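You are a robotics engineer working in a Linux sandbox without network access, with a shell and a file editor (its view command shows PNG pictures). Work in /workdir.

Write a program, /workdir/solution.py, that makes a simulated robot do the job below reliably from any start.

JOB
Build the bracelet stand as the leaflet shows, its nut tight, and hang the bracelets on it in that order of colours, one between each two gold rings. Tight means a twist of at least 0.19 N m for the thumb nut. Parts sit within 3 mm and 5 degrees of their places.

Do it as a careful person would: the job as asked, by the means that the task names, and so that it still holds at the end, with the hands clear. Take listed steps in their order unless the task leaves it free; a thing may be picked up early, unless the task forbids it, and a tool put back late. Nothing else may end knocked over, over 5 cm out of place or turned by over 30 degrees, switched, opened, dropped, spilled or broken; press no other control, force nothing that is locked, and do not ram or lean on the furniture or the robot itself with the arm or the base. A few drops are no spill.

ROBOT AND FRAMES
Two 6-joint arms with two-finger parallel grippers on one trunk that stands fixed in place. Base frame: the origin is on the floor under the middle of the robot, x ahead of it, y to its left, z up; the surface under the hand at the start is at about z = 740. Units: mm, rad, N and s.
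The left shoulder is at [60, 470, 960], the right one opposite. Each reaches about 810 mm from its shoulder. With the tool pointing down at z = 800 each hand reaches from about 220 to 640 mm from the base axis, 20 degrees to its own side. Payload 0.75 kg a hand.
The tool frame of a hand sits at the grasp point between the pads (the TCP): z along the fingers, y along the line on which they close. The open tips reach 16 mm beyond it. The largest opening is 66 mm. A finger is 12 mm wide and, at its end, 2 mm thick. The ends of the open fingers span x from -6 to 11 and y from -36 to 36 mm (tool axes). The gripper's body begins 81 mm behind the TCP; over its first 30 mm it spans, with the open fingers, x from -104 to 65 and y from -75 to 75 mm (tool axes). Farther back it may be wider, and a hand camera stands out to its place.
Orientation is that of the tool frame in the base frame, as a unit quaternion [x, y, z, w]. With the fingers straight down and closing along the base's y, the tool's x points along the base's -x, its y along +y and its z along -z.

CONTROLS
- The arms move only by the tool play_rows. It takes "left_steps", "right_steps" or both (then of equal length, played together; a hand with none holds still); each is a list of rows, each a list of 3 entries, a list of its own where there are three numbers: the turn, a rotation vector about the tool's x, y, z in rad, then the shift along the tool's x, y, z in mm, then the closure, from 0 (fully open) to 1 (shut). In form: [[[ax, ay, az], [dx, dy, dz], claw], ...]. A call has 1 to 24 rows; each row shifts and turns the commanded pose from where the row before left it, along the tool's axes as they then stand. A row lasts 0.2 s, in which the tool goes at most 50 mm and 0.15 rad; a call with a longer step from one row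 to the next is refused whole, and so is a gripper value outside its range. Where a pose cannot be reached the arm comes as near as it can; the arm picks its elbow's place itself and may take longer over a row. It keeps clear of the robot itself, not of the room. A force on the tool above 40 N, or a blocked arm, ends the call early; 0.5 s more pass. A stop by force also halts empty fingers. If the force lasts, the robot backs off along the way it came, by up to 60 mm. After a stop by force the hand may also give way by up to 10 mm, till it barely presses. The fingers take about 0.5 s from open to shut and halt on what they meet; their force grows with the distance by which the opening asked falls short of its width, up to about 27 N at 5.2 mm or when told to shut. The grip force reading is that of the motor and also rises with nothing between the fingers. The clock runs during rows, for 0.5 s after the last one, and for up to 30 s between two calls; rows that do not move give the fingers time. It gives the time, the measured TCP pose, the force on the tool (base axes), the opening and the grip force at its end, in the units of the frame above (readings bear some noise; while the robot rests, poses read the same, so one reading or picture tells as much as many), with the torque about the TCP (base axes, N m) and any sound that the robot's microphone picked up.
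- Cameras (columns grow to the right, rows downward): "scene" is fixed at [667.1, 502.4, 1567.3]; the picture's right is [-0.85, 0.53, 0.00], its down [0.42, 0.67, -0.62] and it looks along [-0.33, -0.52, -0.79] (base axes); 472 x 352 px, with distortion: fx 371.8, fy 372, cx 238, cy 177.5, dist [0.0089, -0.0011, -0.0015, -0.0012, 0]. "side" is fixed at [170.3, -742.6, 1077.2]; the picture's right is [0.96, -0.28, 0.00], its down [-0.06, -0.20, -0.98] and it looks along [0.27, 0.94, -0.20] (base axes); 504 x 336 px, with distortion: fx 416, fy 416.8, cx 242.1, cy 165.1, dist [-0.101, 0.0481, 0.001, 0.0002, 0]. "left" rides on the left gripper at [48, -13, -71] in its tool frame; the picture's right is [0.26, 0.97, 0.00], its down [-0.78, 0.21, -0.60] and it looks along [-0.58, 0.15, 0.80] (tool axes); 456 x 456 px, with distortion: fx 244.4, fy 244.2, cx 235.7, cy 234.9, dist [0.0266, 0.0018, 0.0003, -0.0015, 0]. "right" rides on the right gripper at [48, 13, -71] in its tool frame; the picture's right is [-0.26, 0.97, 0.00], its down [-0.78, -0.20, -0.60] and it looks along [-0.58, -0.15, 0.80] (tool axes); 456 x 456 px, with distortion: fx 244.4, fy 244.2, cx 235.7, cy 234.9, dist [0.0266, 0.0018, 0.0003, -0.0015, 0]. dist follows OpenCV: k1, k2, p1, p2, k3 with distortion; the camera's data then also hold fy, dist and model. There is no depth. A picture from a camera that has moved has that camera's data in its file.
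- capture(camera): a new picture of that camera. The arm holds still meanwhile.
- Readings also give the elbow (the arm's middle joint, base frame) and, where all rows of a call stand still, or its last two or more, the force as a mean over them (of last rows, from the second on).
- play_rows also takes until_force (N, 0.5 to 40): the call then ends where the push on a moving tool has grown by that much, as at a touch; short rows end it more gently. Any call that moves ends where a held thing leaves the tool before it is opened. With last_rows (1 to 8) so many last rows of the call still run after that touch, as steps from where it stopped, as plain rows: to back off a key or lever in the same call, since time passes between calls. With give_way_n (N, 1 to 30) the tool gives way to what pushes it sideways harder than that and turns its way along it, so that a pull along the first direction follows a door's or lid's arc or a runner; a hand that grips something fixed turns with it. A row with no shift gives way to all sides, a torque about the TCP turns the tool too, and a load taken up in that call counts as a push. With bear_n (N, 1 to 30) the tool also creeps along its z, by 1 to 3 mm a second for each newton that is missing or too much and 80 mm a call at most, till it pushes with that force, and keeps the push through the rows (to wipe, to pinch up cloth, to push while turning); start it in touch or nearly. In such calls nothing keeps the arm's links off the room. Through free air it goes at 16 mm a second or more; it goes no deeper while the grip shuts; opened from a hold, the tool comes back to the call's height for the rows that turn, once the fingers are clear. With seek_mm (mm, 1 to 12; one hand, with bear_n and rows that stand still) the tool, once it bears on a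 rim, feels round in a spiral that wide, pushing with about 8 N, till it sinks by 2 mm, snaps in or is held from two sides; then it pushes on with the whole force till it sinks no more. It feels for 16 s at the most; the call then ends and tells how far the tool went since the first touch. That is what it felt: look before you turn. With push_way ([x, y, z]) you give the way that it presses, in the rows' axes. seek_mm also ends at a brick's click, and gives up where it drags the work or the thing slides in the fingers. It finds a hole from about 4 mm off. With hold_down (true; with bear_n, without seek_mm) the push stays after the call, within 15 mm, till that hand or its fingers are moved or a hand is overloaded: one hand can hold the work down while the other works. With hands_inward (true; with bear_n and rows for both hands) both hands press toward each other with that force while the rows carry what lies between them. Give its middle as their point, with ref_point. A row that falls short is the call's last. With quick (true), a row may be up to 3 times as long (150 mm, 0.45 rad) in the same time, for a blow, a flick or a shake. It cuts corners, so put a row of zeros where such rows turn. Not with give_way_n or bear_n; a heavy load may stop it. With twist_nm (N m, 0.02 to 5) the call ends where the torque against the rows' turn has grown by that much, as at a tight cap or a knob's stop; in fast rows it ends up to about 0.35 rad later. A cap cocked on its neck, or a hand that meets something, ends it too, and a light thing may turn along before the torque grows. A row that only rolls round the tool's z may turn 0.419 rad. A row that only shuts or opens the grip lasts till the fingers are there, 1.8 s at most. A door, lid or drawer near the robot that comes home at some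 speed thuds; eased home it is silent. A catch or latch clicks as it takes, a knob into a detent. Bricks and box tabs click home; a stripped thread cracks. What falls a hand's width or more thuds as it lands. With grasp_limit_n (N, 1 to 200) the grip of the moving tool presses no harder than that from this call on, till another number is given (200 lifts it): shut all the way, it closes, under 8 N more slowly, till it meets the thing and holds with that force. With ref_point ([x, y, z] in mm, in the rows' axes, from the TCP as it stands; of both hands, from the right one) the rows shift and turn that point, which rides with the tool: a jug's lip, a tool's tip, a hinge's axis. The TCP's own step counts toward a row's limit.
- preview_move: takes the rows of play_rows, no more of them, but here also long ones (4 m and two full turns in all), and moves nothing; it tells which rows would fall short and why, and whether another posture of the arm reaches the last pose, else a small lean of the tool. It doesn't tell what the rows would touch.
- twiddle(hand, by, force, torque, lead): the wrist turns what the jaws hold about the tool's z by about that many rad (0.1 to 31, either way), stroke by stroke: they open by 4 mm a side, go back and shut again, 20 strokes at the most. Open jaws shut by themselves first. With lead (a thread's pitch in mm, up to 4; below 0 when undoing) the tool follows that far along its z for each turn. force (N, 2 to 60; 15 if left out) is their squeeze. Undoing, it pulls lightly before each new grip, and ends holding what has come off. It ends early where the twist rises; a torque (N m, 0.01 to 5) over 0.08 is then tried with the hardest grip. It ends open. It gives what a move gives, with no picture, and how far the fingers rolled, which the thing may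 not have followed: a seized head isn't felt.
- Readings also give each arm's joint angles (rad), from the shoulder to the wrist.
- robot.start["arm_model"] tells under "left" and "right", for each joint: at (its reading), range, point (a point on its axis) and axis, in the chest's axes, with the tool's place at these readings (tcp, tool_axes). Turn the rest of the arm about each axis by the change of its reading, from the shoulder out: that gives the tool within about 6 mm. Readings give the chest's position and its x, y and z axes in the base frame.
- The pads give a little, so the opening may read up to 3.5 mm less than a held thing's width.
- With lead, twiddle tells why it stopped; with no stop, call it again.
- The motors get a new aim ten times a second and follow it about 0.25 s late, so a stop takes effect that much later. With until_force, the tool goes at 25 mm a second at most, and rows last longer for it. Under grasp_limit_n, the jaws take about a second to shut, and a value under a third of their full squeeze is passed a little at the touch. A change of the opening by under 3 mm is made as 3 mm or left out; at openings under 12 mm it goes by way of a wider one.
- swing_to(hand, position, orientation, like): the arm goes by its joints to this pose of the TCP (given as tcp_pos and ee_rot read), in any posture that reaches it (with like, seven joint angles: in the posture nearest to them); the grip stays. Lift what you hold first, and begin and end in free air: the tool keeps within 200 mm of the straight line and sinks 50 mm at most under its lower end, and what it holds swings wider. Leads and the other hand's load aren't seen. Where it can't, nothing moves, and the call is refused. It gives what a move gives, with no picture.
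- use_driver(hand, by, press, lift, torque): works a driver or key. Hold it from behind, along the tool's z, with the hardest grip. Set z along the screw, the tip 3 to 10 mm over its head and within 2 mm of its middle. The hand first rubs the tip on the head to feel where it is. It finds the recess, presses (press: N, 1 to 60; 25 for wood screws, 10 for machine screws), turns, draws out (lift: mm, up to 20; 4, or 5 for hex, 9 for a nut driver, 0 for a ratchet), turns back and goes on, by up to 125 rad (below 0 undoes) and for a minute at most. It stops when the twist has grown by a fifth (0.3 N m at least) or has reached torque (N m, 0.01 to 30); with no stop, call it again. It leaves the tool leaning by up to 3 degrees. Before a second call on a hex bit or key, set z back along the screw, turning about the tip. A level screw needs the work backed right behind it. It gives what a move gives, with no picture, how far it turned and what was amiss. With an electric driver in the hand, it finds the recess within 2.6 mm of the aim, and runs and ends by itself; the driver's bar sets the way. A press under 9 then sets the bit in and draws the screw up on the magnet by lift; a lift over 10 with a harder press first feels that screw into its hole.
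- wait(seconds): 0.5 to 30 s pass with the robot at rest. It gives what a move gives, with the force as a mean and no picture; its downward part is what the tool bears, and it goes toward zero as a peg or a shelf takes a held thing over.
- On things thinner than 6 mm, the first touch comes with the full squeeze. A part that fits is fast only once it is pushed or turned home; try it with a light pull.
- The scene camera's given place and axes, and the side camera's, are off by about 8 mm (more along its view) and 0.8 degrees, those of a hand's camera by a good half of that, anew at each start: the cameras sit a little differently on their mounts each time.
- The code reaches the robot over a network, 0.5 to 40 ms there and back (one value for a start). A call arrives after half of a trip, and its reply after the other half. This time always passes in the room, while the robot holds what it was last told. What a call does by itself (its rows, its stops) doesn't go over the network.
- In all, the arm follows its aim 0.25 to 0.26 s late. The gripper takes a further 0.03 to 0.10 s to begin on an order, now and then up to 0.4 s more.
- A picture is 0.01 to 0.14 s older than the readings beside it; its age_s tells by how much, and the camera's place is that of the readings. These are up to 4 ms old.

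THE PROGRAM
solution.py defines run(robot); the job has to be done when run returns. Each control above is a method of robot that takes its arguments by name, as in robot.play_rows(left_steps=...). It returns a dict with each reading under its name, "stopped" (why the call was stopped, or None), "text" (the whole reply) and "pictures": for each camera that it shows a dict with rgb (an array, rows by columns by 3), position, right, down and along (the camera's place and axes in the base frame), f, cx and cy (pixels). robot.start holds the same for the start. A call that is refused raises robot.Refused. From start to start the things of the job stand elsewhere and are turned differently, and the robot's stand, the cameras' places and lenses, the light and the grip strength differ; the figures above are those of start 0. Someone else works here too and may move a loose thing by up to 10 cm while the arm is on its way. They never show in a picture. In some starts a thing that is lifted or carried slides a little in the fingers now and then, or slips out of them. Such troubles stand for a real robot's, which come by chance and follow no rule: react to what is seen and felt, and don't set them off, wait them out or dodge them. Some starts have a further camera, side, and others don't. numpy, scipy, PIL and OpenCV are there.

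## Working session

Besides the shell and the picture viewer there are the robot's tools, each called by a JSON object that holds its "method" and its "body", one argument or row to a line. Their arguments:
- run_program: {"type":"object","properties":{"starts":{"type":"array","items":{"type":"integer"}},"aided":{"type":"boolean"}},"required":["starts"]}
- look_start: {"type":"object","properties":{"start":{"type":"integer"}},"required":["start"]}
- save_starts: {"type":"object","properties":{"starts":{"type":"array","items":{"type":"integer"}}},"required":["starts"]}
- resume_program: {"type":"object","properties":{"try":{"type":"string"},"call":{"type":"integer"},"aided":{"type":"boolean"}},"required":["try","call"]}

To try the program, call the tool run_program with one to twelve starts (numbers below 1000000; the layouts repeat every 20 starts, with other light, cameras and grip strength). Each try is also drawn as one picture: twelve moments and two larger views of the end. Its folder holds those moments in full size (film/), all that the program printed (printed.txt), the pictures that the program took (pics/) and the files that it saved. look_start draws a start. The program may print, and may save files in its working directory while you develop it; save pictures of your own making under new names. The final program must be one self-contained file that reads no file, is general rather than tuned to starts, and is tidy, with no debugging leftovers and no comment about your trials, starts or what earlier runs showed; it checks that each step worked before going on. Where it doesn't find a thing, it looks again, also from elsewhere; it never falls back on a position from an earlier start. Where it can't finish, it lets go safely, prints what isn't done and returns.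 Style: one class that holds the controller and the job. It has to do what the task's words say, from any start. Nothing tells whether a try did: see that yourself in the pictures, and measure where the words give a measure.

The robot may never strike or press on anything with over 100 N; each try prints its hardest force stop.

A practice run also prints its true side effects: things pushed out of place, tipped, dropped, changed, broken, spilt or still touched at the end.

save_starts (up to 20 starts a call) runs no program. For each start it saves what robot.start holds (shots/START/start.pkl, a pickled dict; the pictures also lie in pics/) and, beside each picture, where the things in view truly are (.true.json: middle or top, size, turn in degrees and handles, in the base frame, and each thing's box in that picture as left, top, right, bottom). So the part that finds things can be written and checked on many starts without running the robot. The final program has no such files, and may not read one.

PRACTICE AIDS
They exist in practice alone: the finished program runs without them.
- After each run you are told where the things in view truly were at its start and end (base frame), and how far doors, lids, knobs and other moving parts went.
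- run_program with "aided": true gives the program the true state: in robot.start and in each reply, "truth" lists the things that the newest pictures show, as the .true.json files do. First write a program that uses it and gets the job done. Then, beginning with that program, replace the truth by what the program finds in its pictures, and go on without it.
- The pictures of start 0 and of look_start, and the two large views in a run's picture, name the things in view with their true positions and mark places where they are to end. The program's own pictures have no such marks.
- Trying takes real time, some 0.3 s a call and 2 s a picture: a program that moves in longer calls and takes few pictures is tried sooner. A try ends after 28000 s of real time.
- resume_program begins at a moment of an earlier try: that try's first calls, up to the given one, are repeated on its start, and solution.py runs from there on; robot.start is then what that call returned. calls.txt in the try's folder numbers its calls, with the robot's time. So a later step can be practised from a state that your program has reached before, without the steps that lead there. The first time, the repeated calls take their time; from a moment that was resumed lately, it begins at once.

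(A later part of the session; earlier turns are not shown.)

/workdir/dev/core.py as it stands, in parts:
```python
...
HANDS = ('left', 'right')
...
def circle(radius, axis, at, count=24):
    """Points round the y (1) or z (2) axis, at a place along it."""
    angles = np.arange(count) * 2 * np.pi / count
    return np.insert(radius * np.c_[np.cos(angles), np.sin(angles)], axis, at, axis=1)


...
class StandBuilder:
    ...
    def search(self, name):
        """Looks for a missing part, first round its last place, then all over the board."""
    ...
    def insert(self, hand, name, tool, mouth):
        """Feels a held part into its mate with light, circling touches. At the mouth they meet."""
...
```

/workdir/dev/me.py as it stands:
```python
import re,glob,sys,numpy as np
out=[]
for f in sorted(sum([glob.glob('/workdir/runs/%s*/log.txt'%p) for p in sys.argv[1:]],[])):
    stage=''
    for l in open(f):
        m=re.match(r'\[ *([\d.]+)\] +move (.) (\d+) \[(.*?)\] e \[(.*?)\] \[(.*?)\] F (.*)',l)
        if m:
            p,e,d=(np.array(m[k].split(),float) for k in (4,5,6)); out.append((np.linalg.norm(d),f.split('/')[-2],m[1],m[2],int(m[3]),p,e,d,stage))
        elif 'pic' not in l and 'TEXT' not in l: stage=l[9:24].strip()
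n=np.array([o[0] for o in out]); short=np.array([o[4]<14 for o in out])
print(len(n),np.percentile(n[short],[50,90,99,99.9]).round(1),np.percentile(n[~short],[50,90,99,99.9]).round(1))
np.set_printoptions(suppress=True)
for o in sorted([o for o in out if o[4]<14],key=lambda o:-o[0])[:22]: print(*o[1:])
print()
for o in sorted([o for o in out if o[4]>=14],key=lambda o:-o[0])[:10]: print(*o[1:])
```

{"method": "run_program", "body": {
  "starts": [91,101,96,17,41,92,56,65],
  "aided": true
}}

```text
start 91: the program ran to its end; ended at 1276 s after 779 calls; force stops 0; side effects: none; picture: runs/064_start91/film.png
truly, at the start (base frame, mm): square post middle [538.0, -175.0, 846.0], turned -90.0 degrees; square sleeve middle [427.0, 324.0, 760.0], turned -13.0 degrees; velvet bar middle [330.0, 35.0, 780.0], turned -90.0 degrees; bead bracelet middle [427.0, 230.0, 792.0], turned -171.0 degrees; bead bracelet middle [427.0, -210.0, 792.0], turned -171.0 degrees; bead bracelet middle [427.0, -110.0, 792.0], turned -171.0 degrees; bead bracelet middle [427.0, 280.0, 792.0], turned -171.0 degrees; bead bracelet middle [427.0, 180.0, 792.0], turned -171.0 degrees; bead bracelet middle [427.0, -160.0, 792.0], turned -171.0 degrees; thumb nut middle [546.0, 260.0, 760.0], turned -81.0 degrees; bracelet board middle [435.0, 35.0, 761.0], turned -90.0 degrees; marble foot middle [495.0, 35.0, 765.0], turned -90.0 degrees; bracelet stand leaflet middle [732.0, 117.0, 873.0], turned -84.0 degrees
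truly, at the end (base frame, mm): square post middle [495.0, 35.0, 850.0], turned -90.0 degrees; square sleeve middle [495.0, 35.0, 786.0], turned 89.0 degrees; velvet bar middle [495.0, 35.0, 913.0], turned -91.0 degrees; bead bracelet middle [498.0, 140.0, 905.0], turned 0.0 degrees; bead bracelet middle [496.0, 107.0, 905.0], turned 179.0 degrees; bead bracelet middle [495.0, 75.0, 905.0], turned 180.0 degrees; bead bracelet middle [495.0, -4.0, 905.0], turned 178.0 degrees; bead bracelet middle [494.0, -35.0, 905.0], turned 178.0 degrees; bead bracelet middle [494.0, -69.0, 905.0], turned -1.0 degrees; thumb nut middle [495.0, 35.0, 941.0], turned -23.0 degrees
cpu 100.023954

start 101: the program ran to its end; ended at 1684 s after 1068 calls; force stops 0; side effects: none; picture: runs/064_start101/film.png
truly, at the start (base frame, mm): square post middle [638.0, -175.0, 846.0], turned -90.0 degrees; square sleeve middle [370.0, 42.0, 748.0], turned 132.0 degrees; velvet bar middle [430.0, 35.0, 780.0], turned -90.0 degrees; bead bracelet middle [527.0, 230.0, 792.0], turned -178.0 degrees; bead bracelet middle [527.0, -210.0, 792.0], turned -178.0 degrees; bead bracelet middle [527.0, -110.0, 792.0], turned -178.0 degrees; bead bracelet middle [527.0, 280.0, 792.0], turned -178.0 degrees; bead bracelet middle [527.0, 180.0, 792.0], turned -178.0 degrees; bead bracelet middle [527.0, -160.0, 792.0], turned -178.0 degrees; thumb nut middle [631.0, 245.0, 760.0], turned -30.0 degrees; bracelet board middle [535.0, 35.0, 761.0], turned -90.0 degrees; marble foot middle [595.0, 35.0, 765.0], turned -90.0 degrees
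truly, at the end (base frame, mm): square post middle [595.0, 35.0, 850.0], turned -1.0 degrees; square sleeve middle [595.0, 35.0, 786.0], turned 178.0 degrees; velvet bar middle [595.0, 35.0, 913.0], turned -89.0 degrees; bead bracelet middle [593.0, 138.0, 905.0], turned 2.0 degrees; bead bracelet middle [594.0, 107.0, 905.0], turned -178.0 degrees; bead bracelet middle [594.0, 75.0, 905.0], turned -177.0 degrees; bead bracelet middle [596.0, -3.0, 905.0], turned -180.0 degrees; bead bracelet middle [597.0, -37.0, 905.0], turned 180.0 degrees; bead bracelet middle [596.0, -70.0, 905.0], turned 0.0 degrees; thumb nut middle [595.0, 35.0, 941.0], turned 24.0 degrees
Mishap: a place is out of reach.
[ 135.5] TROUBLE post a place is out of reach ['mount:1972', 'lower:1949', 'bring:1944', 'insert:1900', 'enters:1894', 'move:1264', 'trace:1250', 'reaching:178']
Mishap: the post does not go in.
[ 327.8] TROUBLE post the post does not go in ['mount:1972', 'lower:1949', 'bring:1944', 'insert:1915']
cpu 114.470771902

start 96: the program ran to its end; ended at 1501 s after 886 calls; force stops 0; side effects: none; picture: runs/064_start96/film.png
truly, at the start (base frame, mm): square post middle [638.0, -175.0, 846.0], turned -90.0 degrees; square sleeve middle [371.0, 32.0, 748.0], turned 61.0 degrees; velvet bar middle [430.0, 35.0, 780.0], turned -90.0 degrees; bead bracelet middle [527.0, 230.0, 792.0], turned -178.0 degrees; bead bracelet middle [527.0, -210.0, 792.0], turned -178.0 degrees; bead bracelet middle [527.0, -110.0, 792.0], turned -178.0 degrees; bead bracelet middle [527.0, 280.0, 792.0], turned -178.0 degrees; bead bracelet middle [527.0, 180.0, 792.0], turned -178.0 degrees; bead bracelet middle [527.0, -160.0, 792.0], turned -178.0 degrees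; thumb nut middle [635.0, 260.0, 760.0], turned 90.0 degrees; bracelet board middle [535.0, 35.0, 761.0], turned -90.0 degrees; marble foot middle [595.0, 35.0, 765.0], turned -90.0 degrees
truly, at the end (base frame, mm): square post middle [594.0, 36.0, 850.0], turned -91.0 degrees; square sleeve middle [594.0, 35.0, 786.0], turned 88.0 degrees; velvet bar middle [594.0, 36.0, 913.0], turned -92.0 degrees; bead bracelet middle [598.0, 140.0, 905.0], turned -2.0 degrees; bead bracelet middle [597.0, 107.0, 905.0], turned 179.0 degrees; bead bracelet middle [596.0, 74.0, 905.0], turned 179.0 degrees; bead bracelet middle [593.0, -3.0, 905.0], turned 177.0 degrees; bead bracelet middle [592.0, -35.0, 905.0], turned 177.0 degrees; bead bracelet middle [591.0, -68.0, 905.0], turned -4.0 degrees; thumb nut middle [594.0, 36.0, 941.0], turned 141.0 degrees
Mishap: a place is out of reach.
[ 160.9] TROUBLE post a place is out of reach ['mount:1972', 'lower:1962', 'withdraw:1778', 'move:1264', 'trace:1250', 'reaching:178']
Mishap: there is no room to take the nut.
[ 364.8] TROUBLE nut there is no room to take the nut ['tighten:2075', 'start_nut:1993', 'bring:1932', 'fetch:1868', 'pick_up:1797', 'take:1755']
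cpu 104.89347449499999

start 17: the program ran to its end; ended at 1421 s after 827 calls; force stops 0; side effects: none; picture: runs/064_start17/film.png
truly, at the start (base frame, mm): square post middle [538.0, -175.0, 846.0], turned -90.0 degrees; square sleeve middle [477.0, 345.0, 748.0], turned 176.0 degrees; velvet bar middle [330.0, 35.0, 780.0], turned -90.0 degrees; bead bracelet middle [427.0, 230.0, 792.0], turned -177.0 degrees; bead bracelet middle [427.0, -210.0, 792.0], turned -177.0 degrees; bead bracelet middle [427.0, -110.0, 792.0], turned -177.0 degrees; bead bracelet middle [427.0, 280.0, 792.0], turned -177.0 degrees; bead bracelet middle [427.0, 180.0, 792.0], turned -177.0 degrees; bead bracelet middle [427.0, -160.0, 792.0], turned -177.0 degrees; thumb nut middle [554.0, 276.0, 760.0], turned 72.0 degrees; bracelet board middle [435.0, 35.0, 761.0], turned -90.0 degrees; marble foot middle [495.0, 35.0, 765.0], turned -90.0 degrees
truly, at the end (base frame, mm): square post middle [495.0, 35.0, 850.0], turned -92.0 degrees; square sleeve middle [495.0, 36.0, 786.0], turned 179.0 degrees; velvet bar middle [495.0, 35.0, 913.0], turned -90.0 degrees; bead bracelet middle [494.0, 138.0, 905.0], turned 1.0 degrees; bead bracelet middle [494.0, 106.0, 905.0], turned -179.0 degrees; bead bracelet middle [495.0, 75.0, 905.0], turned -179.0 degrees; bead bracelet middle [495.0, -3.0, 905.0], turned 180.0 degrees; bead bracelet middle [495.0, -36.0, 905.0], turned 179.0 degrees; bead bracelet middle [495.0, -67.0, 905.0], turned 0.0 degrees; thumb nut middle [495.0, 35.0, 941.0], turned 88.0 degrees; oil vial middle [445.0, -645.0, 774.0], turned -90.0 degrees
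cpu 128.240041173

start 41: the program ran to its end; ended at 1568 s after 849 calls; force stops 0; side effects: none; picture: runs/064_start41/film.png
truly, at the start (base frame, mm): square post middle [638.0, -175.0, 846.0], turned -90.0 degrees; square sleeve middle [370.0, 42.0, 748.0], turned 132.0 degrees; velvet bar middle [430.0, 35.0, 780.0], turned -90.0 degrees; bead bracelet middle [527.0, 230.0, 792.0], turned -178.0 degrees; bead bracelet middle [527.0, -210.0, 792.0], turned -178.0 degrees; bead bracelet middle [527.0, -110.0, 792.0], turned -178.0 degrees; bead bracelet middle [527.0, 280.0, 792.0], turned -178.0 degrees; bead bracelet middle [527.0, 180.0, 792.0], turned -178.0 degrees; bead bracelet middle [527.0, -160.0, 792.0], turned -178.0 degrees; thumb nut middle [631.0, 245.0, 760.0], turned -30.0 degrees; bracelet board middle [535.0, 35.0, 761.0], turned -90.0 degrees; marble foot middle [595.0, 35.0, 765.0], turned -90.0 degrees
truly, at the end (base frame, mm): square post middle [595.0, 35.0, 850.0], turned -90.0 degrees; square sleeve middle [595.0, 35.0, 786.0], turned 179.0 degrees; velvet bar middle [595.0, 35.0, 913.0], turned -90.0 degrees; bead bracelet middle [596.0, 138.0, 905.0], turned 0.0 degrees; bead bracelet middle [595.0, 106.0, 905.0], turned -178.0 degrees; bead bracelet middle [595.0, 73.0, 905.0], turned -179.0 degrees; bead bracelet middle [595.0, -3.0, 905.0], turned -180.0 degrees; bead bracelet middle [594.0, -37.0, 905.0], turned 179.0 degrees; bead bracelet middle [594.0, -68.0, 905.0], turned 1.0 degrees; thumb nut middle [595.0, 35.0, 941.0], turned 61.0 degrees
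Mishap: the nut is not where it should be.
[ 367.8] TROUBLE nut the nut is not where it should be ['tighten:2075', 'start_nut:1993', 'bring:1932', 'fetch:1868', 'pick_up:1797', 'take:1752', 'watch:1734']
cpu 143.997352264

start 92: the program ran to its end; ended at 1352 s after 753 calls; force stops 0; side effects: none; picture: runs/064_start92/film.png
truly, at the start (base frame, mm): square post middle [538.0, -175.0, 846.0], turned -90.0 degrees; square sleeve middle [304.0, 223.0, 760.0], turned -95.0 degrees; velvet bar middle [330.0, 35.0, 780.0], turned -90.0 degrees; bead bracelet middle [427.0, 230.0, 792.0], turned -171.0 degrees; bead bracelet middle [427.0, -210.0, 792.0], turned -171.0 degrees; bead bracelet middle [427.0, -110.0, 792.0], turned -171.0 degrees; bead bracelet middle [427.0, 280.0, 792.0], turned -171.0 degrees; bead bracelet middle [427.0, 180.0, 792.0], turned -171.0 degrees; bead bracelet middle [427.0, -160.0, 792.0], turned -171.0 degrees; thumb nut middle [520.0, 263.0, 760.0], turned 146.0 degrees; bracelet board middle [435.0, 35.0, 761.0], turned -90.0 degrees; marble foot middle [495.0, 35.0, 765.0], turned -90.0 degrees; bracelet stand leaflet middle [731.0, 85.0, 873.0], turned -98.0 degrees
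truly, at the end (base frame, mm): square post middle [495.0, 35.0, 850.0], turned -89.0 degrees; square sleeve middle [495.0, 35.0, 786.0], turned -1.0 degrees; velvet bar middle [495.0, 35.0, 913.0], turned -90.0 degrees; bead bracelet middle [494.0, 140.0, 905.0], turned 1.0 degrees; bead bracelet middle [494.0, 108.0, 905.0], turned -178.0 degrees; bead bracelet middle [495.0, 75.0, 905.0], turned -179.0 degrees; bead bracelet middle [495.0, -3.0, 905.0], turned 179.0 degrees; bead bracelet middle [496.0, -37.0, 905.0], turned 179.0 degrees; bead bracelet middle [496.0, -68.0, 905.0], turned 0.0 degrees; thumb nut middle [495.0, 35.0, 941.0], turned -164.0 degrees; oil vial middle [445.0, -645.0, 774.0], turned -90.0 degrees
Mishap: the bar has slipped out of the fingers.
[ 217.4] TROUBLE bar the bar has slipped out of the fingers ['mount:1972', 'lower:1949', 'bring:1932', 'fetch:1868', 'pick_up:1798', 'move:1264', 'trace:1255', 'follow:2325', 'follow:1218', 'play:2319', 'play:1173', 'check_grips:1183']
cpu 116.95389298699999

start 56: the program ran to its end; ended at 1534 s after 895 calls; force stops 0; side effects: none; picture: runs/064_start56/film.png
truly, at the start (base frame, mm): square post middle [638.0, -175.0, 846.0], turned -90.0 degrees; square sleeve middle [371.0, 32.0, 748.0], turned 61.0 degrees; velvet bar middle [430.0, 35.0, 780.0], turned -90.0 degrees; bead bracelet middle [527.0, 230.0, 792.0], turned -178.0 degrees; bead bracelet middle [527.0, -210.0, 792.0], turned -178.0 degrees; bead bracelet middle [527.0, -110.0, 792.0], turned -178.0 degrees; bead bracelet middle [527.0, 280.0, 792.0], turned -178.0 degrees; bead bracelet middle [527.0, 180.0, 792.0], turned -178.0 degrees; bead bracelet middle [527.0, -160.0, 792.0], turned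 -178.0 degrees; thumb nut middle [635.0, 260.0, 760.0], turned 90.0 degrees; bracelet board middle [535.0, 35.0, 761.0], turned -90.0 degrees; marble foot middle [595.0, 35.0, 765.0], turned -90.0 degrees
truly, at the end (base frame, mm): square post middle [595.0, 35.0, 850.0], turned -90.0 degrees; square sleeve middle [595.0, 35.0, 786.0], turned 89.0 degrees; velvet bar middle [595.0, 35.0, 913.0], turned -90.0 degrees; bead bracelet middle [595.0, 139.0, 905.0], turned -1.0 degrees; bead bracelet middle [595.0, 106.0, 905.0], turned 180.0 degrees; bead bracelet middle [595.0, 74.0, 905.0], turned -180.0 degrees; bead bracelet middle [595.0, -4.0, 905.0], turned 179.0 degrees; bead bracelet middle [594.0, -36.0, 905.0], turned 179.0 degrees; bead bracelet middle [594.0, -70.0, 905.0], turned -2.0 degrees; thumb nut middle [595.0, 35.0, 941.0], turned 139.0 degrees
cpu 103.68662488

start 65: the program ran to its end; ended at 1314 s after 752 calls; force stops 0; side effects: none; picture: runs/064_start65/film.png
truly, at the start (base frame, mm): square post middle [638.0, -175.0, 846.0], turned -90.0 degrees; square sleeve middle [564.0, 356.0, 748.0], turned 64.0 degrees; velvet bar middle [430.0, 35.0, 780.0], turned -90.0 degrees; bead bracelet middle [527.0, 230.0, 792.0], turned -178.0 degrees; bead bracelet middle [527.0, -210.0, 792.0], turned -178.0 degrees; bead bracelet middle [527.0, -110.0, 792.0], turned -178.0 degrees; bead bracelet middle [527.0, 280.0, 792.0], turned -178.0 degrees; bead bracelet middle [527.0, 180.0, 792.0], turned -178.0 degrees; bead bracelet middle [527.0, -160.0, 792.0], turned -178.0 degrees; thumb nut middle [635.0, 260.0, 760.0], turned 90.0 degrees; bracelet board middle [535.0, 35.0, 761.0], turned -90.0 degrees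; marble foot middle [595.0, 35.0, 765.0], turned -90.0 degrees
truly, at the end (base frame, mm): square post middle [595.0, 35.0, 850.0], turned -91.0 degrees; square sleeve middle [595.0, 35.0, 786.0], turned 89.0 degrees; velvet bar middle [595.0, 35.0, 913.0], turned -90.0 degrees; bead bracelet middle [594.0, 139.0, 905.0], turned 0.0 degrees; bead bracelet middle [594.0, 107.0, 905.0], turned -178.0 degrees; bead bracelet middle [596.0, 74.0, 905.0], turned -179.0 degrees; bead bracelet middle [595.0, -3.0, 905.0], turned -180.0 degrees; bead bracelet middle [595.0, -36.0, 905.0], turned 179.0 degrees; bead bracelet middle [596.0, -69.0, 905.0], turned -1.0 degrees; thumb nut middle [595.0, 35.0, 941.0], turned 147.0 degrees
cpu 85.848361682
```

```bash
cd /workdir && cat dev/lg.sh; sh dev/lg.sh 064_start101 150 | sed -n 1,75p
```

```text
#!/bin/sh
grep -v -e '  move' -e '  pic' /workdir/runs/$1/log.txt | cut -c1-${2:-150}
[   0.0] FINGERS left 0.81 [ 0.4  1.6 -4.1]
[   0.0] FINGERS right 0.8 [ 4.1 -2.1 -5.5]
[   0.0] FOUND board [553.41, 15.99, 751.98, -0.05, -0.04, 0.09] [(3.91, [0.75], [580.0, 100.0, 752.0], [0.0, 0.0, 1.0]), (3.91, [0.75], [580.0, -50.0
[  20.3] FOUND sleeve [-164.32, 8.41, -4.04, -0.03, 0.06, -138.61] [(1.46, [0.62], [-163.0, 15.0, -4.0], [0.0, 0.0, 1.0]), (1.13, [0.52], [-163.0, 15.
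[  20.3] NOT FOUND nut  [(0.98, [0.6], [101.0, 204.0, 8.0], [0.0, 0.0, 1.0]), (0.94, [0.59], [92.0, 204.0, 8.0], [0.0, 0.0, 1.0])]
[  28.8] NOT FOUND nut  [(0.67, [0.35], [-154.0, -9.0, 1.0], [-0.5, 0.0, 0.8]), (0.63, [0.32], [-151.0, -9.0, 1.0], [-0.6, 0.0, 0.8])]
[  31.5] FOUND nut [96.83, 209.77, 7.96, 0.06, 0.06, -0.04] [(1.56, [0.57], [101.0, 210.0, 8.0], [0.0, 0.0, 1.0]), (1.54, [0.57], [92.0, 210.0, 8.0], 
[  34.8] HUES [236.   3. 129.  49. 267.  23.]
[  34.8] MARK board call 18
[  34.8] PICK post right 7.2 [ 5.6  5.6 -6.2] [103.0, -210.0, 2.0, 0.0, 0.0, 0.0]
[  62.4] TURN post right 10.5 width 24.3
[  74.3] OBSERVER [535.1 106.  887.2] [ 4.8 -5.  -7.2]
[  79.3] HOVER post [0.72, 0.53, 1.22, -0.04, 0.16, 0.14]
[  84.2] PECK post [0.54, 0.35, -1.62, -0.59, 0.77, 0.0]
[  86.3] NOT IN post [1.09, 1.49, -1.33, -0.6, 0.72, 0.14]
[  90.8] HOVER post [-0.36, 1.23, 4.88, -0.01, -0.09, -0.18]
[  95.7] PECK post [2.93, 0.16, -0.78, 0.14, -0.54, -0.35]
[  95.7] NOT IN post [2.93, 0.16, -0.78, 0.14, -0.54, -0.35]
[  99.9] HOVER post [0.75, 0.45, 3.84, 0.12, -0.15, -0.17]
[ 104.8] PECK post [3.77, 0.09, -0.64, 0.22, -0.36, -0.18]
[ 104.8] NOT IN post [3.77, 0.09, -0.64, 0.22, -0.36, -0.18]
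[ 112.8] HOVER post [0.3, -0.82, 4.32, -0.18, -0.1, -0.04]
[ 117.7] PECK post [1.34, 0.52, -0.97, 0.3, 0.18, -0.3]
[ 117.7] NOT IN post [1.34, 0.52, -0.97, 0.3, 0.18, -0.3]
[ 122.1] HOVER post [0.15, -0.42, 3.1, -0.0, 0.12, -0.09]
[ 126.9] PECK post [0.17, 0.13, -1.72, -0.66, 0.43, -0.22]
[ 129.2] NOT IN post [1.0, 1.41, -1.76, -1.51, 1.22, -0.13]
[ 135.5] TROUBLE post a place is out of reach ['mount:1972', 'lower:1949', 'bring:1944', 'insert:1900', 'enters:1894', 'move:1264', 'trace:1250', 'rea
[ 135.5] MARK trouble_post1 call 104
[ 143.9] FOUND post [59.46, 0.1, 41.29, 46.89, -112.95, -26.73] [(4.02, [0.86], [60.0, 0.0, 40.0], [-0.9, -0.0, -0.5]), (3.99, [0.86], [59.0, 0.0, 41.
[ 143.9] TURN post right -inf width 24.3
[ 150.7] OVER post 5.1 1 [ 6.2 -5.8 -5.3]
[ 179.6] TURN post left 14.6 width 17.0
[ 193.5] OBSERVER [529.9 -88.7 909. ] [ 3.5  6.  -7.2]
[ 198.3] HOVER post [-0.96, -0.52, 0.96, 0.44, 0.15, 89.81]
[ 203.1] PECK post [2.78, -2.73, -0.21, -0.61, 0.34, 90.39]
[ 203.1] NOT IN post [2.78, -2.73, -0.21, -0.61, 0.34, 90.39]
[ 211.2] HOVER post [0.66, -1.07, 5.27, -0.09, -0.14, 89.75]
[ 216.0] PECK post [0.8, -2.91, -1.28, -0.8, 0.73, 90.06]
[ 216.0] NOT IN post [0.8, -2.91, -1.28, -0.8, 0.73, 90.06]
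[ 231.7] HOVER post [-1.06, -0.14, -0.31, 0.52, 0.39, 89.96]
[ 236.6] PECK post [1.23, -2.97, -1.0, -0.36, 0.16, 89.89]
[ 236.6] NOT IN post [1.23, -2.97, -1.0, -0.36, 0.16, 89.89]
[ 244.8] HOVER post [0.14, -0.11, 2.66, 0.03, 0.4, 90.19]
[ 249.6] PECK post [-1.24, -3.99, -0.97, -0.43, 0.44, 89.82]
[ 249.6] NOT IN post [-1.24, -3.99, -0.97, -0.43, 0.44, 89.82]
[ 253.9] HOVER post [-0.86, 0.1, -0.03, 0.41, -0.0, 89.85]
[ 258.8] PECK post [1.04, -2.41, -1.06, -0.26, 0.13, 89.99]
[ 258.8] NOT IN post [1.04, -2.41, -1.06, -0.26, 0.13, 89.99]
[ 270.5] HOVER post [-0.45, -0.03, 2.94, -0.05, -0.05, 90.17]
[ 275.3] PECK post [-1.88, -3.45, -1.21, -0.43, 0.58, 89.63]
[ 275.3] NOT IN post [-1.88, -3.45, -1.21, -0.43, 0.58, 89.63]
[ 279.7] HOVER post [0.62, 0.58, 3.9, 0.15, -0.23, 89.81]
[ 284.5] PECK post [-1.79, -4.82, -1.09, -0.23, 0.62, 89.8]
[ 284.5] NOT IN post [-1.79, -4.82, -1.09, -0.23, 0.62, 89.8]
[ 289.0] HOVER post [0.76, 0.36, 4.23, -0.12, -0.06, 90.03]
[ 293.8] PECK post [-0.75, -5.68, -0.94, -0.25, 0.43, 89.57]
[ 293.8] NOT IN post [-0.75, -5.68, -0.94, -0.25, 0.43, 89.57]
[ 310.2] HOVER post [0.13, 0.67, 3.63, 0.01, 0.07, 90.03]
[ 315.0] PECK post [2.22, -2.56, -0.23, -0.56, -0.0, 89.88]
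[ 315.0] NOT IN post [2.22, -2.56, -0.23, -0.56, -0.0, 89.88]
[ 322.9] HOVER post [0.64, 0.36, 5.57, -0.19, -0.04, 90.11]
[ 327.8] PECK post [-1.4, -5.81, -1.1, -0.33, 0.03, 89.38]
[ 327.8] NOT IN post [-1.4, -5.81, -1.1, -0.33, 0.03, 89.38]
[ 327.8] TROUBLE post the post does not go in ['mount:1972', 'lower:1949', 'bring:1944', 'insert:1915']
[ 327.8] MARK trouble_post2 call 290
[ 336.6] FOUND post [105.77, 0.14, 64.87, -88.95, -89.12, 54.04] [(3.72, [0.85], [103.0, -0.0, 71.0], [-0.9, 0.0, -0.5]), (3.67, [0.84], [105.0, -0.0,
[ 336.6] TURN post left 14.5 width 17.0
[ 348.8] OBSERVER [529.4 -85.5 897.6] [ 2.9  5.1 -8.1]
[ 358.0] HOVER post [-0.07, -1.27, 6.32, -0.23, 0.23, 90.13]
[ 362.8] PECK post [-0.36, 0.57, -5.23, -0.16, 0.33, 90.12]
[ 365.4] SEAT post [0.14, 0.7, -20.11, 0.06, 0.11, 90.06]
[ 369.9] LEFT post [-0.45, 0.32, -19.8, -0.08, 0.08, 90.18]
[ 369.9] MARK post call 324
[ 382.9] FOUND sleeve [-164.16, 5.83, -4.09, 0.07, 0.17, -138.54] [(1.34, [0.46], [-165.0, 9.0, -4.0], [0.0, 0.0, 1.0]), (1.3, [0.44], [-174.0, 9.0, -
```

```bash
cd /workdir && for r in runs/064*; do echo $r; grep -h "FOOT\|ASKEW\|CHECK" $r/log.txt | cut -c1-330; grep "scene" $r/log.txt | tail -n +2 | cut -c1-100; done; python dev/me.py 064 | head -12
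```

```text
runs/064_start101
[1157.0] FOOT [60.62, -0.29, 26.29, 0.09, 0.07, 0.28]
[1157.0] ASKEW 0.59 [-0.01, 0.38, 134.93, -0.12, 0.01, 0.94] ('true', [24.0, -89.0, -1.0, -90.0])
[1665.3] CHECK [-0.86, 0.07, 135.18, -0.03, -0.32, 0.93] [([-0.1, 0.9, 0.2], [-0.3, 0.1]), ([-0.2, 0.5, -0.0], [1.5, -0.1]), ([0.1, -0.6, 0.1], [-1.2, -0.5]), ([-0.1, 0.6, -0.0], [1.2, 0.5]), ([-0.8, -1.4, -0.1], [-1.3, -0.2]), ([-0.3, -0.4, -0.2], [0.3, -0.5])]
[1157.0]   pic 382 scene foot:0.92/71/8,8
runs/064_start17
[ 902.9] FOOT [60.42, -0.08, 26.0, 0.03, -0.02, -0.02]
[ 902.9] ASKEW 1.06 [0.75, -0.26, 134.62, 0.06, 0.28, 1.32] ('true', [89.0, -88.0, -91.0, -90.0])
[ 912.4] FOOT [60.41, -0.11, 26.01, 0.03, -0.01, -0.02]
[ 912.4] ASKEW 0.43 [0.5, -0.61, 134.68, 0.09, 0.26, 0.3] ('true', [88.0, -89.0, -92.0, -90.0])
[1369.8] CHECK [-0.55, 0.37, 135.05, -0.07, -0.26, 1.41] [([-0.4, 0.6, 0.1], [-0.1, 0.3]), ([0.5, 0.5, -0.1], [1.2, 0.4]), ([-0.5, -0.4, -0.1], [-1.4, 0.0]), ([-0.2, -0.2, 0.0], [1.0, 0.3]), ([-0.8, 0.2, -0.0], [-0.4, -0.0]), ([-0.1, -0.2, -0.1], [0.8, 0.2])]
[1389.1] FOOT [60.32, -0.04, 26.03, 0.04, -0.03, -0.03]
[1389.1] ASKEW 0.71 [-0.04, 0.61, 135.01, -0.23, -0.03, 1.09] ('true', [89.0, -89.0, -91.0, -90.0])
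[1398.3] FOOT [60.32, -0.05, 26.03, 0.04, -0.03, -0.03]
[1398.3] ASKEW 0.23 [0.34, -0.26, 135.03, 0.13, 0.11, 0.16] ('true', [88.0, -90.0, -92.0, -90.0])
[1408.9] CHECK [-0.4, 0.18, 135.08, -0.04, -0.25, 0.42] [([-0.4, 0.6, 0.1], [-0.6, 0.3]), ([0.5, 0.5, -0.1], [1.0, 0.4]), ([-0.5, -0.4, -0.1], [-1.6, 0.1]), ([-0.2, -0.2, -0.0], [1.0, 0.3]), ([-0.8, 0.3, -0.1], [-0.4, 0.0]), ([-0.2, -0.2, -0.1], [0.8, 0.1])]
[ 902.9]   pic 224 scene foot:0.83/42/2,2
[ 912.4]   pic 236 scene foot:0.84/42/1,1
[1389.1]   pic 341 scene foot:0.81/41/1,1
[1398.3]   pic 352 scene foot:0.83/42/1,1
runs/064_start41
[1033.0] FOOT [60.01, -0.32, 26.15, 0.0, -0.07, -0.05]
[1033.0] ASKEW 1.48 [1.03, -0.14, 135.0, 0.03, 0.36, -1.9] ('true', [60.0, -92.0, -91.0, -90.0])
[1045.3] FOOT [62.97, -0.51, 26.16, -0.0, -0.07, -0.98]
[1045.3] ASKEW 0.37 [-0.82, -0.04, 135.05, -0.07, -0.21, 0.16] ('true', [62.0, -90.0, -90.0, -90.0])
[1554.7] CHECK [-1.04, 0.14, 135.1, 0.06, -0.34, -0.21] [([0.4, 1.1, -0.1], [-0.2, 0.4]), ([-0.2, -1.0, -0.1], [1.2, 0.1]), ([-0.1, -1.3, 0.1], [-0.8, -0.3]), ([-0.1, 0.1, -0.2], [1.2, -0.4]), ([-0.3, -0.6, -0.3], [-0.6, -0.1]), ([0.3, -0.1, -0.4], [0.5, -0.4])]
[1033.0]   pic 233 scene foot:0.60/32/12,12
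[1045.3]   pic 246 scene foot:0.65/37/29,4
runs/064_start56
[ 977.9] FOOT [60.02, 0.18, 26.22, -0.06, -0.28, -0.16]
[ 977.9] ASKEW 1.63 [1.88, -0.55, 135.67, 0.24, 0.72, -1.58] ('true', [138.0, -92.0, -91.0, -91.0])
[ 991.9] FOOT [59.99, 0.15, 26.23, -0.05, -0.28, -0.16]
[ 991.9] ASKEW 0.74 [1.49, -0.88, 135.6, 0.14, 0.49, -0.19] ('true', [140.0, -90.0, -90.0, -91.0])
[1007.4] FOOT [59.98, 0.14, 26.24, -0.05, -0.27, -0.16]
[1007.4] ASKEW 0.52 [0.65, 0.14, 135.68, -0.04, 0.21, -0.43] ('true', [139.0, -90.0, -90.0, -91.0])
[1517.3] CHECK [0.52, -0.2, 134.84, 0.07, 0.06, 0.28] [([-0.5, -0.0, 0.2], [-0.4, -0.2]), ([0.0, 0.0, 0.3], [0.4, -0.1]), ([-1.0, 0.2, -0.1], [-0.8, -0.3]), ([0.3, -0.0, 0.2], [-0.3, 0.0]), ([-1.2, -1.7, 0.1], [-1.2, -0.5]), ([0.2, 0.2, 0.3], [-0.0, -0.7])]
[ 977.9]   pic 245 scene foot:0.92/21/1,1
[ 991.9]   pic 258 scene foot:0.92/21/1,1
[1007.4]   pic 271 scene foot:0.93/21/1,1
runs/064_start65
[ 834.9] FOOT [60.24, -0.07, 26.2, 0.06, -0.03, -0.01]
[ 834.9] ASKEW 0.23 [0.21, -0.09, 134.54, -0.08, 0.1, -0.05] ('true', [147.0, -90.0, -91.0, -90.0])
[1297.5] CHECK [-0.36, 0.44, 135.08, -0.08, -0.11, 0.58] [([-0.4, 0.5, 0.1], [-0.3, -0.2]), ([0.9, -0.3, 0.1], [0.3, -0.1]), ([-0.6, 0.2, -0.1], [-0.7, 0.1]), ([-0.1, 0.6, 0.2], [1.1, 0.0]), ([-0.3, -0.9, -0.1], [-0.5, 0.1]), ([0.1, 1.0, 0.2], [0.7, -0.4])]
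[ 834.9]   pic 210 scene foot:0.93/48/1,1
runs/064_start91
[ 776.0] FOOT [60.61, -0.2, 26.16, -0.01, -0.07, -0.1]
[ 776.0] ASKEW 0.83 [-0.21, 0.02, 134.95, -0.01, 0.1, -1.28] ('true', [-24.0, -91.0, -91.0, -90.0])
[ 790.3] FOOT [60.6, -0.2, 26.18, -0.02, -0.06, -0.11]
[ 790.3] ASKEW 0.52 [-0.49, -0.41, 135.18, 0.23, 0.02, -0.55] ('true', [-23.0, -90.0, -90.0, -90.0])
[1262.3] CHECK [-0.73, 0.38, 135.03, 0.08, -0.18, -0.51] [([-0.1, -0.2, -0.0], [-0.7, 0.3]), ([-0.2, 0.4, 0.2], [1.4, 0.5]), ([-0.3, 0.4, 0.1], [-1.0, -0.1]), ([-0.1, -0.1, 0.1], [-0.1, 0.3]), ([-0.2, -1.2, 0.1], [-1.5, -0.4]), ([2.3, 0.7, -0.3], [0.5, 0.2])]
[ 776.0]   pic 213 scene foot:0.75/55/4,4
[ 790.3]   pic 226 scene foot:0.76/55/2,2
runs/064_start92
[ 868.7] FOOT [60.23, -0.13, 26.13, -0.0, -0.1, -0.03]
[ 868.7] ASKEW 0.86 [-0.19, -0.29, 134.84, 0.01, -0.14, -1.32] ('true', [-165.0, -91.0, -91.0, -90.0])
[ 877.3] FOOT [60.23, -0.13, 26.14, -0.0, -0.1, -0.04]
[ 877.3] ASKEW 0.47 [0.77, -0.36, 134.79, 0.07, 0.29, 0.3] ('true', [-164.0, -90.0, -89.0, -90.0])
[1338.2] CHECK [-0.13, 0.46, 135.05, -0.01, -0.12, 0.55] [([-0.3, 0.0, 0.1], [-0.6, 0.2]), ([0.1, 0.7, 0.0], [0.5, 0.4]), ([0.5, -1.0, -0.1], [-0.7, -0.1]), ([-0.4, 1.8, 0.1], [1.2, 0.1]), ([-0.2, -0.6, -0.0], [-0.4, 0.1]), ([-0.2, 1.1, -0.3], [1.1, -0.1])]
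[ 868.7]   pic 200 scene foot:0.93/61/3,3
[ 877.3]   pic 211 scene foot:0.92/60/1,1
runs/064_start96
[ 955.6] FOOT [60.04, -0.41, 26.01, -0.09, 0.04, -0.42]
[ 955.6] ASKEW 2.87 [-1.15, 0.18, 134.74, 0.03, -0.26, -4.13] ('true', [137.0, -95.0, -94.0, -93.0])
[ 973.5] FOOT [59.9, -0.27, 26.02, -0.09, 0.04, -0.56]
[ 973.5] ASKEW 0.93 [-0.61, 0.21, 134.57, 0.07, 0.04, -1.17] ('true', [140.0, -92.0, -91.0, -92.0])
[ 984.8] FOOT [59.81, -0.17, 26.03, -0.1, 0.04, -0.67]
[ 984.8] ASKEW 1.07 [-0.58, 0.11, 134.62, 0.07, 0.05, -1.44] ('true', [141.0, -92.0, -91.0, -92.0])
[1484.3] CHECK [-0.37, -0.12, 135.0, 0.14, -0.24, 0.57] [([0.2, 0.2, 0.2], [-0.3, -0.3]), ([0.2, -1.2, -0.0], [0.7, 0.3]), ([-0.1, 0.4, 0.3], [-0.7, 0.2]), ([-0.2, -0.2, -0.1], [0.1, -0.2]), ([-0.1, -1.0, 0.1], [-1.7, -0.4]), ([0.3, 0.8, 0.0], [0.0, 0.3])]
[ 955.6]   pic 254 scene foot:0.77/38/18,18
[ 973.5]   pic 267 scene foot:0.76/38/16,16
[ 984.8]   pic 278 scene foot:0.76/38/14,14
2358 [ 1.5  3.1  5.7 12. ] [2.3 4.8 7.  8.1]
064_start101 594.7 l 4 [588.  36. 983.] [ -0.  -2. -34.  -8.  15.  17.] [ 0.3 -0.9 13.1] OBSERVER [553.8
064_start101 596.9 l 5 [589.  35. 962.] [ -2.  35. -29.   2.  10.   6.] [  0.7  -1.6 -12.8] OBSERVER [553.8
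064_start65 351.5 l 3 [594.  25. 967.] [  1.  14. -57.  -7.  21.  24.] [ 2.3 -0.8 10.2] OBSERVER [516.
064_start101 129.2 r 5 [592.  35. 850.] [  2.  -3.  -9. -14. -10.  17.] [1.9 3.  8.1] PECK post [0.17
064_start65 587.5 l 3 [592.  24. 961.] [ -2.   6. -34.  -2.  16.   7.] [ 0.4 -1.1  7.9] stroke False 0
064_start101 86.3 r 5 [593.  34. 849.] [ -1.  -3. -12.   9.   7. -10.] [1.6 1.7 7.1] PECK post [0.54
064_start17 196.8 r 5 [497.  30. 848.] [-1. -6. -4. 10.  3. 12.] [1.4 1.5 7. ] PECK post [0.45
064_start17 185.3 r 5 [497.  30. 848.] [ 0. -9. -4.  0.  5. 16.] [0.3 1.4 7.1] PECK post [0.61
064_start101 530.2 l 5 [588.  70. 927.] [-1. -4. -8.  8. -2.  2.] [ 1.5 -1.6  6.9] PECK bar [-0.16
064_start91 380.9 l 3 [488.  29. 952.] [ -1.  27. -33.   0.  12.   8.] [ 0.3 -1.9 -5.9] OBSERVER [424.6
064_start101 1087.3 l 2 [587.  36. 961.] [-2. -9.  6. 20. -9. -3.] [-0.2 -1.4  5.9] stroke True 8 2
```

```bash
cd /workdir && awk '{t=substr($0,2,6)+0} t>=240 && t<=295' runs/064_start101/log.txt | grep -v "NOT IN" | cut -c1-140; python - <<'E'
import sys; sys.path.insert(0,'/workdir/dev')
from core import *
for m in ('trouble_post2','nut'):
    d=pickle.loads(zlib.decompress(open('/workdir/runs/064_start101/%s.mark'%m,'rb').read()))
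    for h in HANDS: print(m,h,(d['lag'][h]*1000).round(1).tolist())
E
```

```text
[ 241.0]   move l 4 [585.  37. 908.] e [ -0.  -0.  -0.   9.  -0. -13.] [ 0.5 -0.2  1.5] F [-0.1, -0.8, 1.7]
[ 241.0]   pic 109 left  post:0.78/123/1,1
[ 241.0]   pic 110 right board:0.88/92/2,2 foot:0.89/73/1,1 post:0.76/79/1,1
[ 242.8]   move l 3 [584.  37. 911.] e [ 0. -1.  1.  0. -2. -3.] [ 0.  -0.2  0.3] F [1.6, -2.1, -0.1]
[ 242.8]   pic 111 left  post:0.79/124/0,0
[ 242.8]   pic 112 right board:0.88/93/2,2 foot:0.89/75/1,1 post:0.76/80/3,3
[ 244.8]   move l 4 [585.  37. 906.] e [ 2.  3. -5. -6.  0.  3.] [ 1.   0.4 -0.4] F [-2.0, 3.5, 1.8]
[ 244.8]   pic 113 left  post:0.78/122/1,1
[ 244.8]   pic 114 right board:0.88/92/2,2 foot:0.88/72/1,1 post:0.80/82/3,3
[ 244.8] HOVER post [0.14, -0.11, 2.66, 0.03, 0.4, 90.19]
[ 249.6]   move l 18 [584.  35. 903.] e [-3. -4. -8. -2.  6.  5.] [-0.4 -1.7  5.4] F [3.0, -5.1, -0.3]
[ 249.6]   pic 115 left  foot:0.97/26/1,1 post:0.81/129/0,0
[ 249.6]   pic 116 right board:0.88/93/2,2 foot:0.90/70/0,0 post:0.82/82/1,1
[ 249.6] PECK post [-1.24, -3.99, -0.97, -0.43, 0.44, 89.82]
[ 251.9]   move l 6 [583.  36. 911.] e [-2. -1.  0. -4.  3.  4.] [-1.2 -0.5 -0.3] F [0.0, -1.2, -0.1]
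[ 251.9]   pic 117 left  post:0.78/123/1,1
[ 251.9]   pic 118 right board:0.88/92/2,2 foot:0.88/74/1,1 post:0.82/87/1,1
[ 253.9]   move l 4 [584.  36. 903.] e [ 0.  6. -3. -3. -3.  4.] [ 0.  -0.6 -3.2] F [2.1, -3.0, 0.8]
[ 253.9]   pic 119 left  foot:0.95/18/0,0 post:0.78/121/2,2
[ 253.9]   pic 120 right board:0.88/91/2,2 foot:0.88/72/1,1 post:0.81/81/1,1
[ 253.9] HOVER post [-0.86, 0.1, -0.03, 0.41, -0.0, 89.85]
[ 258.8]   move l 18 [584.  35. 902.] e [ -2.  -0. -12. -10.   4.  11.] [ 0.  -1.9  3.8] F [5.5, -7.3, -0.2]
[ 258.8]   pic 121 left  foot:0.96/24/0,0 post:0.79/125/0,0
[ 258.8]   pic 122 right board:0.88/93/2,2 foot:0.89/70/1,1 post:0.82/81/2,2
[ 258.8] PECK post [1.04, -2.41, -1.06, -0.26, 0.13, 89.99]
[ 261.2]   move l 6 [584.  37. 909.] e [-1.  6. -8. -8.  6.  5.] [-0.  -0.  -1.8] F [2.9, -4.1, -1.0]
[ 261.2]   pic 123 left  post:0.78/124/0,0
[ 261.2]   pic 124 right board:0.88/93/2,2 foot:0.89/75/1,1 post:0.76/80/2,2
[ 263.0]   move l 3 [584.  37. 907.] e [ -0.  -1.   3.   8.   2. -10.] [0.  0.5 0.5] F [3.6, -5.8, 0.0]
[ 263.0]   pic 125 left  post:0.81/127/0,0
[ 263.0]   pic 126 right board:0.87/93/11,11 foot:0.87/73/5,5 post:0.75/77/1,1
[ 264.7]   move l 3 [585.  36. 912.] e [ 0.  2. -6.  6. -2. -4.] [ 0.9 -1.2  1.4] F [1.9, -1.4, -0.3]
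[ 264.7]   pic 127 left  post:0.83/130/0,0
[ 264.7]   pic 128 right board:0.87/94/10,10 foot:0.87/75/4,4 post:0.79/84/2,2
[ 266.7]   move l 4 [586.  38. 907.] e [ 2.  3. -4.  3.  2. -5.] [1.5 0.8 0.4] F [0.4, -1.5, 1.7]
[ 266.7]   pic 129 left  post:0.81/129/0,0
[ 266.7]   pic 130 right board:0.86/93/9,9 foot:0.87/72/5,5 post:0.76/78/0,0
[ 268.5]   move l 3 [584.  37. 912.] e [-1. -2.  1.  1.  4. -4.] [-0.6  0.1  1.3] F [6.4, -9.3, 0.7]
[ 268.5]   pic 131 left  post:0.81/127/0,0
[ 268.5]   pic 132 right board:0.88/94/8,8 foot:0.88/76/4,4 post:0.77/81/1,1
[ 270.5]   move l 4 [584.  37. 906.] e [-1.  1.  0.  2.  4. -5.] [-0.6  0.1 -0.6] F [-2.2, 1.7, 1.7]
[ 270.5]   pic 133 left  post:0.83/131/0,0
[ 270.5]   pic 134 right board:0.87/93/8,8 foot:0.88/74/3,3 post:0.78/82/1,1
[ 270.5] HOVER post [-0.45, -0.03, 2.94, -0.05, -0.05, 90.17]
[ 275.3]   move l 18 [584.  36. 901.] e [ -0. -10.   8.   2.  -4.  -2.] [-0.7 -0.3  3.6] F [7.1, -9.2, -1.1]
[ 275.3]   pic 135 left  foot:0.96/26/1,1 post:0.80/125/1,1
[ 275.3]   pic 136 right board:0.87/93/7,7 foot:0.89/70/4,4 post:0.84/84/1,1
[ 275.3] PECK post [-1.88, -3.45, -1.21, -0.43, 0.58, 89.63]
[ 277.7]   move l 6 [584.  37. 911.] e [ 0. -3.  3. -5. -4.  2.] [-0.5 -0.4  0.7] F [1.3, -1.1, -1.1]
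[ 277.7]   pic 137 left  post:0.79/123/1,1
[ 277.7]   pic 138 right board:0.87/94/7,7 foot:0.89/77/3,3 post:0.78/83/2,2
[ 279.7]   move l 4 [585.  37. 907.] e [ 0. -1. -1. -1. -1.  5.] [ 0.2 -0.1  0.5] F [-4.0, 4.8, 1.9]
[ 279.7]   pic 139 left  post:0.80/125/2,2
[ 279.7]   pic 140 right board:0.88/95/6,6 foot:0.87/73/3,3 post:0.77/82/1,1
[ 279.7] HOVER post [0.62, 0.58, 3.9, 0.15, -0.23, 89.81]
[ 284.5]   move l 18 [584.  35. 902.] e [ -0.   0. -14.  -8.   4.  13.] [ 1.2 -1.3  4.7] F [6.2, -9.1, -0.2]
[ 284.5]   pic 141 left  foot:0.97/27/1,1 post:0.85/134/1,1
[ 284.5]   pic 142 right board:0.88/93/5,5 foot:0.89/69/3,3 post:0.84/85/2,2
[ 284.5] PECK post [-1.79, -4.82, -1.09, -0.23, 0.62, 89.8]
[ 287.0]   move l 6 [584.  37. 910.] e [-1. -2.  4. -2. -2. -1.] [-0.9 -0.1 -0.9] F [5.1, -7.0, 0.1]
[ 287.0]   pic 143 left  post:0.84/131/1,1
[ 287.0]   pic 144 right board:0.87/93/5,5 foot:0.86/73/2,2 post:0.81/86/2,2
[ 289.0]   move l 4 [585.  37. 908.] e [ 0. -2.  0.  4.  0. -4.] [0.5 0.2 1.6] F [-0.9, 1.1, 1.0]
[ 289.0]   pic 145 left  post:0.82/131/1,1
[ 289.0]   pic 146 right board:0.88/95/5,5 foot:0.87/73/2,2 post:0.83/86/1,1
[ 289.0] HOVER post [0.76, 0.36, 4.23, -0.12, -0.06, 90.03]
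[ 293.8]   move l 18 [585.  34. 902.] e [ 0. -3. -9. -6. -0.  6.] [ 1.  -1.3  4.8] F [5.4, -8.4, 0.5]
[ 293.8]   pic 147 left  foot:0.98/24/0,0 post:0.82/131/7,7
[ 293.8]   pic 148 right board:0.89/95/4,4 foot:0.89/71/2,2 post:0.81/82/5,5
[ 293.8] PECK post [-0.75, -5.68, -0.94, -0.25, 0.43, 89.57]
trouble_post2 left [[0.4, 0.0, 2.5, 0.0], [-5.5, 2.2, 3.2, 1.4], [-6.7, 0.2, 2.1, 0.7], [-15.6, 0.0, 2.3, -0.0], [1.2, 0.1, 3.4, 0.0], [8.6, -0.0, 1.8, -0.0]]
trouble_post2 right [[1.3, 0.0, 2.4, 0.0], [-9.6, 2.5, 2.9, 1.4], [-0.4, 0.1, 3.0, 1.0], [-1.0, 0.1, 2.4, 0.0], [5.4, 0.0, 3.0, -0.0], [2.1, -0.0, 1.5, -0.0]]
nut left [[0.3, 0.0, 2.6, 0.0], [-8.8, 2.2, 3.6, 1.3], [-7.3, 0.2, 2.3, 0.7], [6.3, 0.1, 2.3, 0.0], [-2.6, 0.1, 3.3, 0.0], [0.9, 0.0, 1.9, 0.0]]
nut right [[-0.8, 0.0, 2.2, 0.0], [-11.0, 2.6, 2.9, 1.4], [0.1, 0.2, 3.1, 0.9], [-1.3, 0.1, 2.8, -0.0], [0.3, 0.1, 2.8, 0.0], [0.2, -0.0, 1.8, -0.0]]
```

```bash
cd /workdir && cat > dev/pk2.py <<'E'
import re,glob,sys,numpy as np,cv2
mouth={'post':0,'sleeve':143,'bar':193,'nut':38}
D=[]
for f in sorted(glob.glob('/workdir/runs/*/log.txt')):
    run=f.split('/')[-2]
    if int(run[:3])<int(sys.argv[1]): continue
    hand=None;k=0
    for l in open(f):
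        m=re.search(r'TURN (\w+) (\w+) \S+ width (\S+)',l)
        if m: hand=m[2]; w=float(m[3]); k=0
        m=re.search(r'(HOVER|PECK) (\w+) \[(.*?)\]',l)
        if m:
            v=np.array(m[3].replace(',',' ').split(),float); v[2]-=mouth[m[2]]
            if m[1]=='HOVER': hv=v
            else: D.append((m[2],hand,run,k,hv,v,v[2]<-2.0)); k+=1
tiles=[]
for name in mouth:
  for hand in ('left','right'):
    d=[x for x in D if x[0]==name and x[1]==hand]
    if len(d)<4: continue
    im=np.full((420,420,3),255,np.uint8); px=lambda p:(int(210+p[0]*35),int(210-p[1]*35))
    for r in range(1,6): cv2.circle(im,(210,210),35*r,(225,225,225))
    for x in d:
        if x[6]: cv2.circle(im,px(x[4]),3,(0,170,0),-1); cv2.circle(im,px(x[5]),2,(255,0,0),-1)
        else: cv2.line(im,px(x[4]),px(x[5]),(180,180,255)); cv2.circle(im,px(x[4]),3,(0,0,255),-1); cv2.circle(im,px(x[5]),2,(0,0,0),-1)
    cv2.putText(im,'%s %s %d/%d'%(name,hand,sum(x[6] for x in d),len(d)),(5,15),0,.5,0); tiles.append(im)
    print(name,hand,[ '%d/%d'%(sum(x[6] for x in d if x[3]==k),sum(x[3]==k for x in d)) for k in range(6)],'fail end',np.mean([x[5][:2] for x in d if not x[6]],0).round(1),'ok end',np.mean([x[5][:2] for x in d if x[6]],0).round(1))
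while len(tiles)%3: tiles.append(tiles[0]*0)
cv2.imwrite('/workdir/v/a.png',np.vstack([np.hstack(tiles[i:i+3]) for i in range(0,len(tiles),3)]))
E
python dev/pk2.py 34
```

```text
post left ['1/2', '0/1', '0/1', '0/1', '0/1', '0/1'] fail end [ 0.1 -3.7] ok end [-0.4  0.6]
post right ['39/60', '11/23', '5/12', '2/7', '4/6', '2/2'] fail end [1.5 1. ] ok end [-0.1  0.2]
sleeve left ['34/44', '8/9', '1/1', '0/0', '0/0', '0/0'] fail end [ 0.5 -0.5] ok end [-0.1 -0.2]
sleeve right ['8/10', '1/2', '1/1', '0/0', '0/0', '0/0'] fail end [1.5 0. ] ok end [ 0.1 -0.3]
bar left ['43/49', '5/6', '1/1', '0/0', '0/0', '0/0'] fail end [ 0.7 -0.3] ok end [-0.1 -0. ]
nut left ['41/48', '4/7', '1/3', '1/2', '1/1', '0/0'] fail end [ 1.6 -0.6] ok end [-0.2 -0. ]
```

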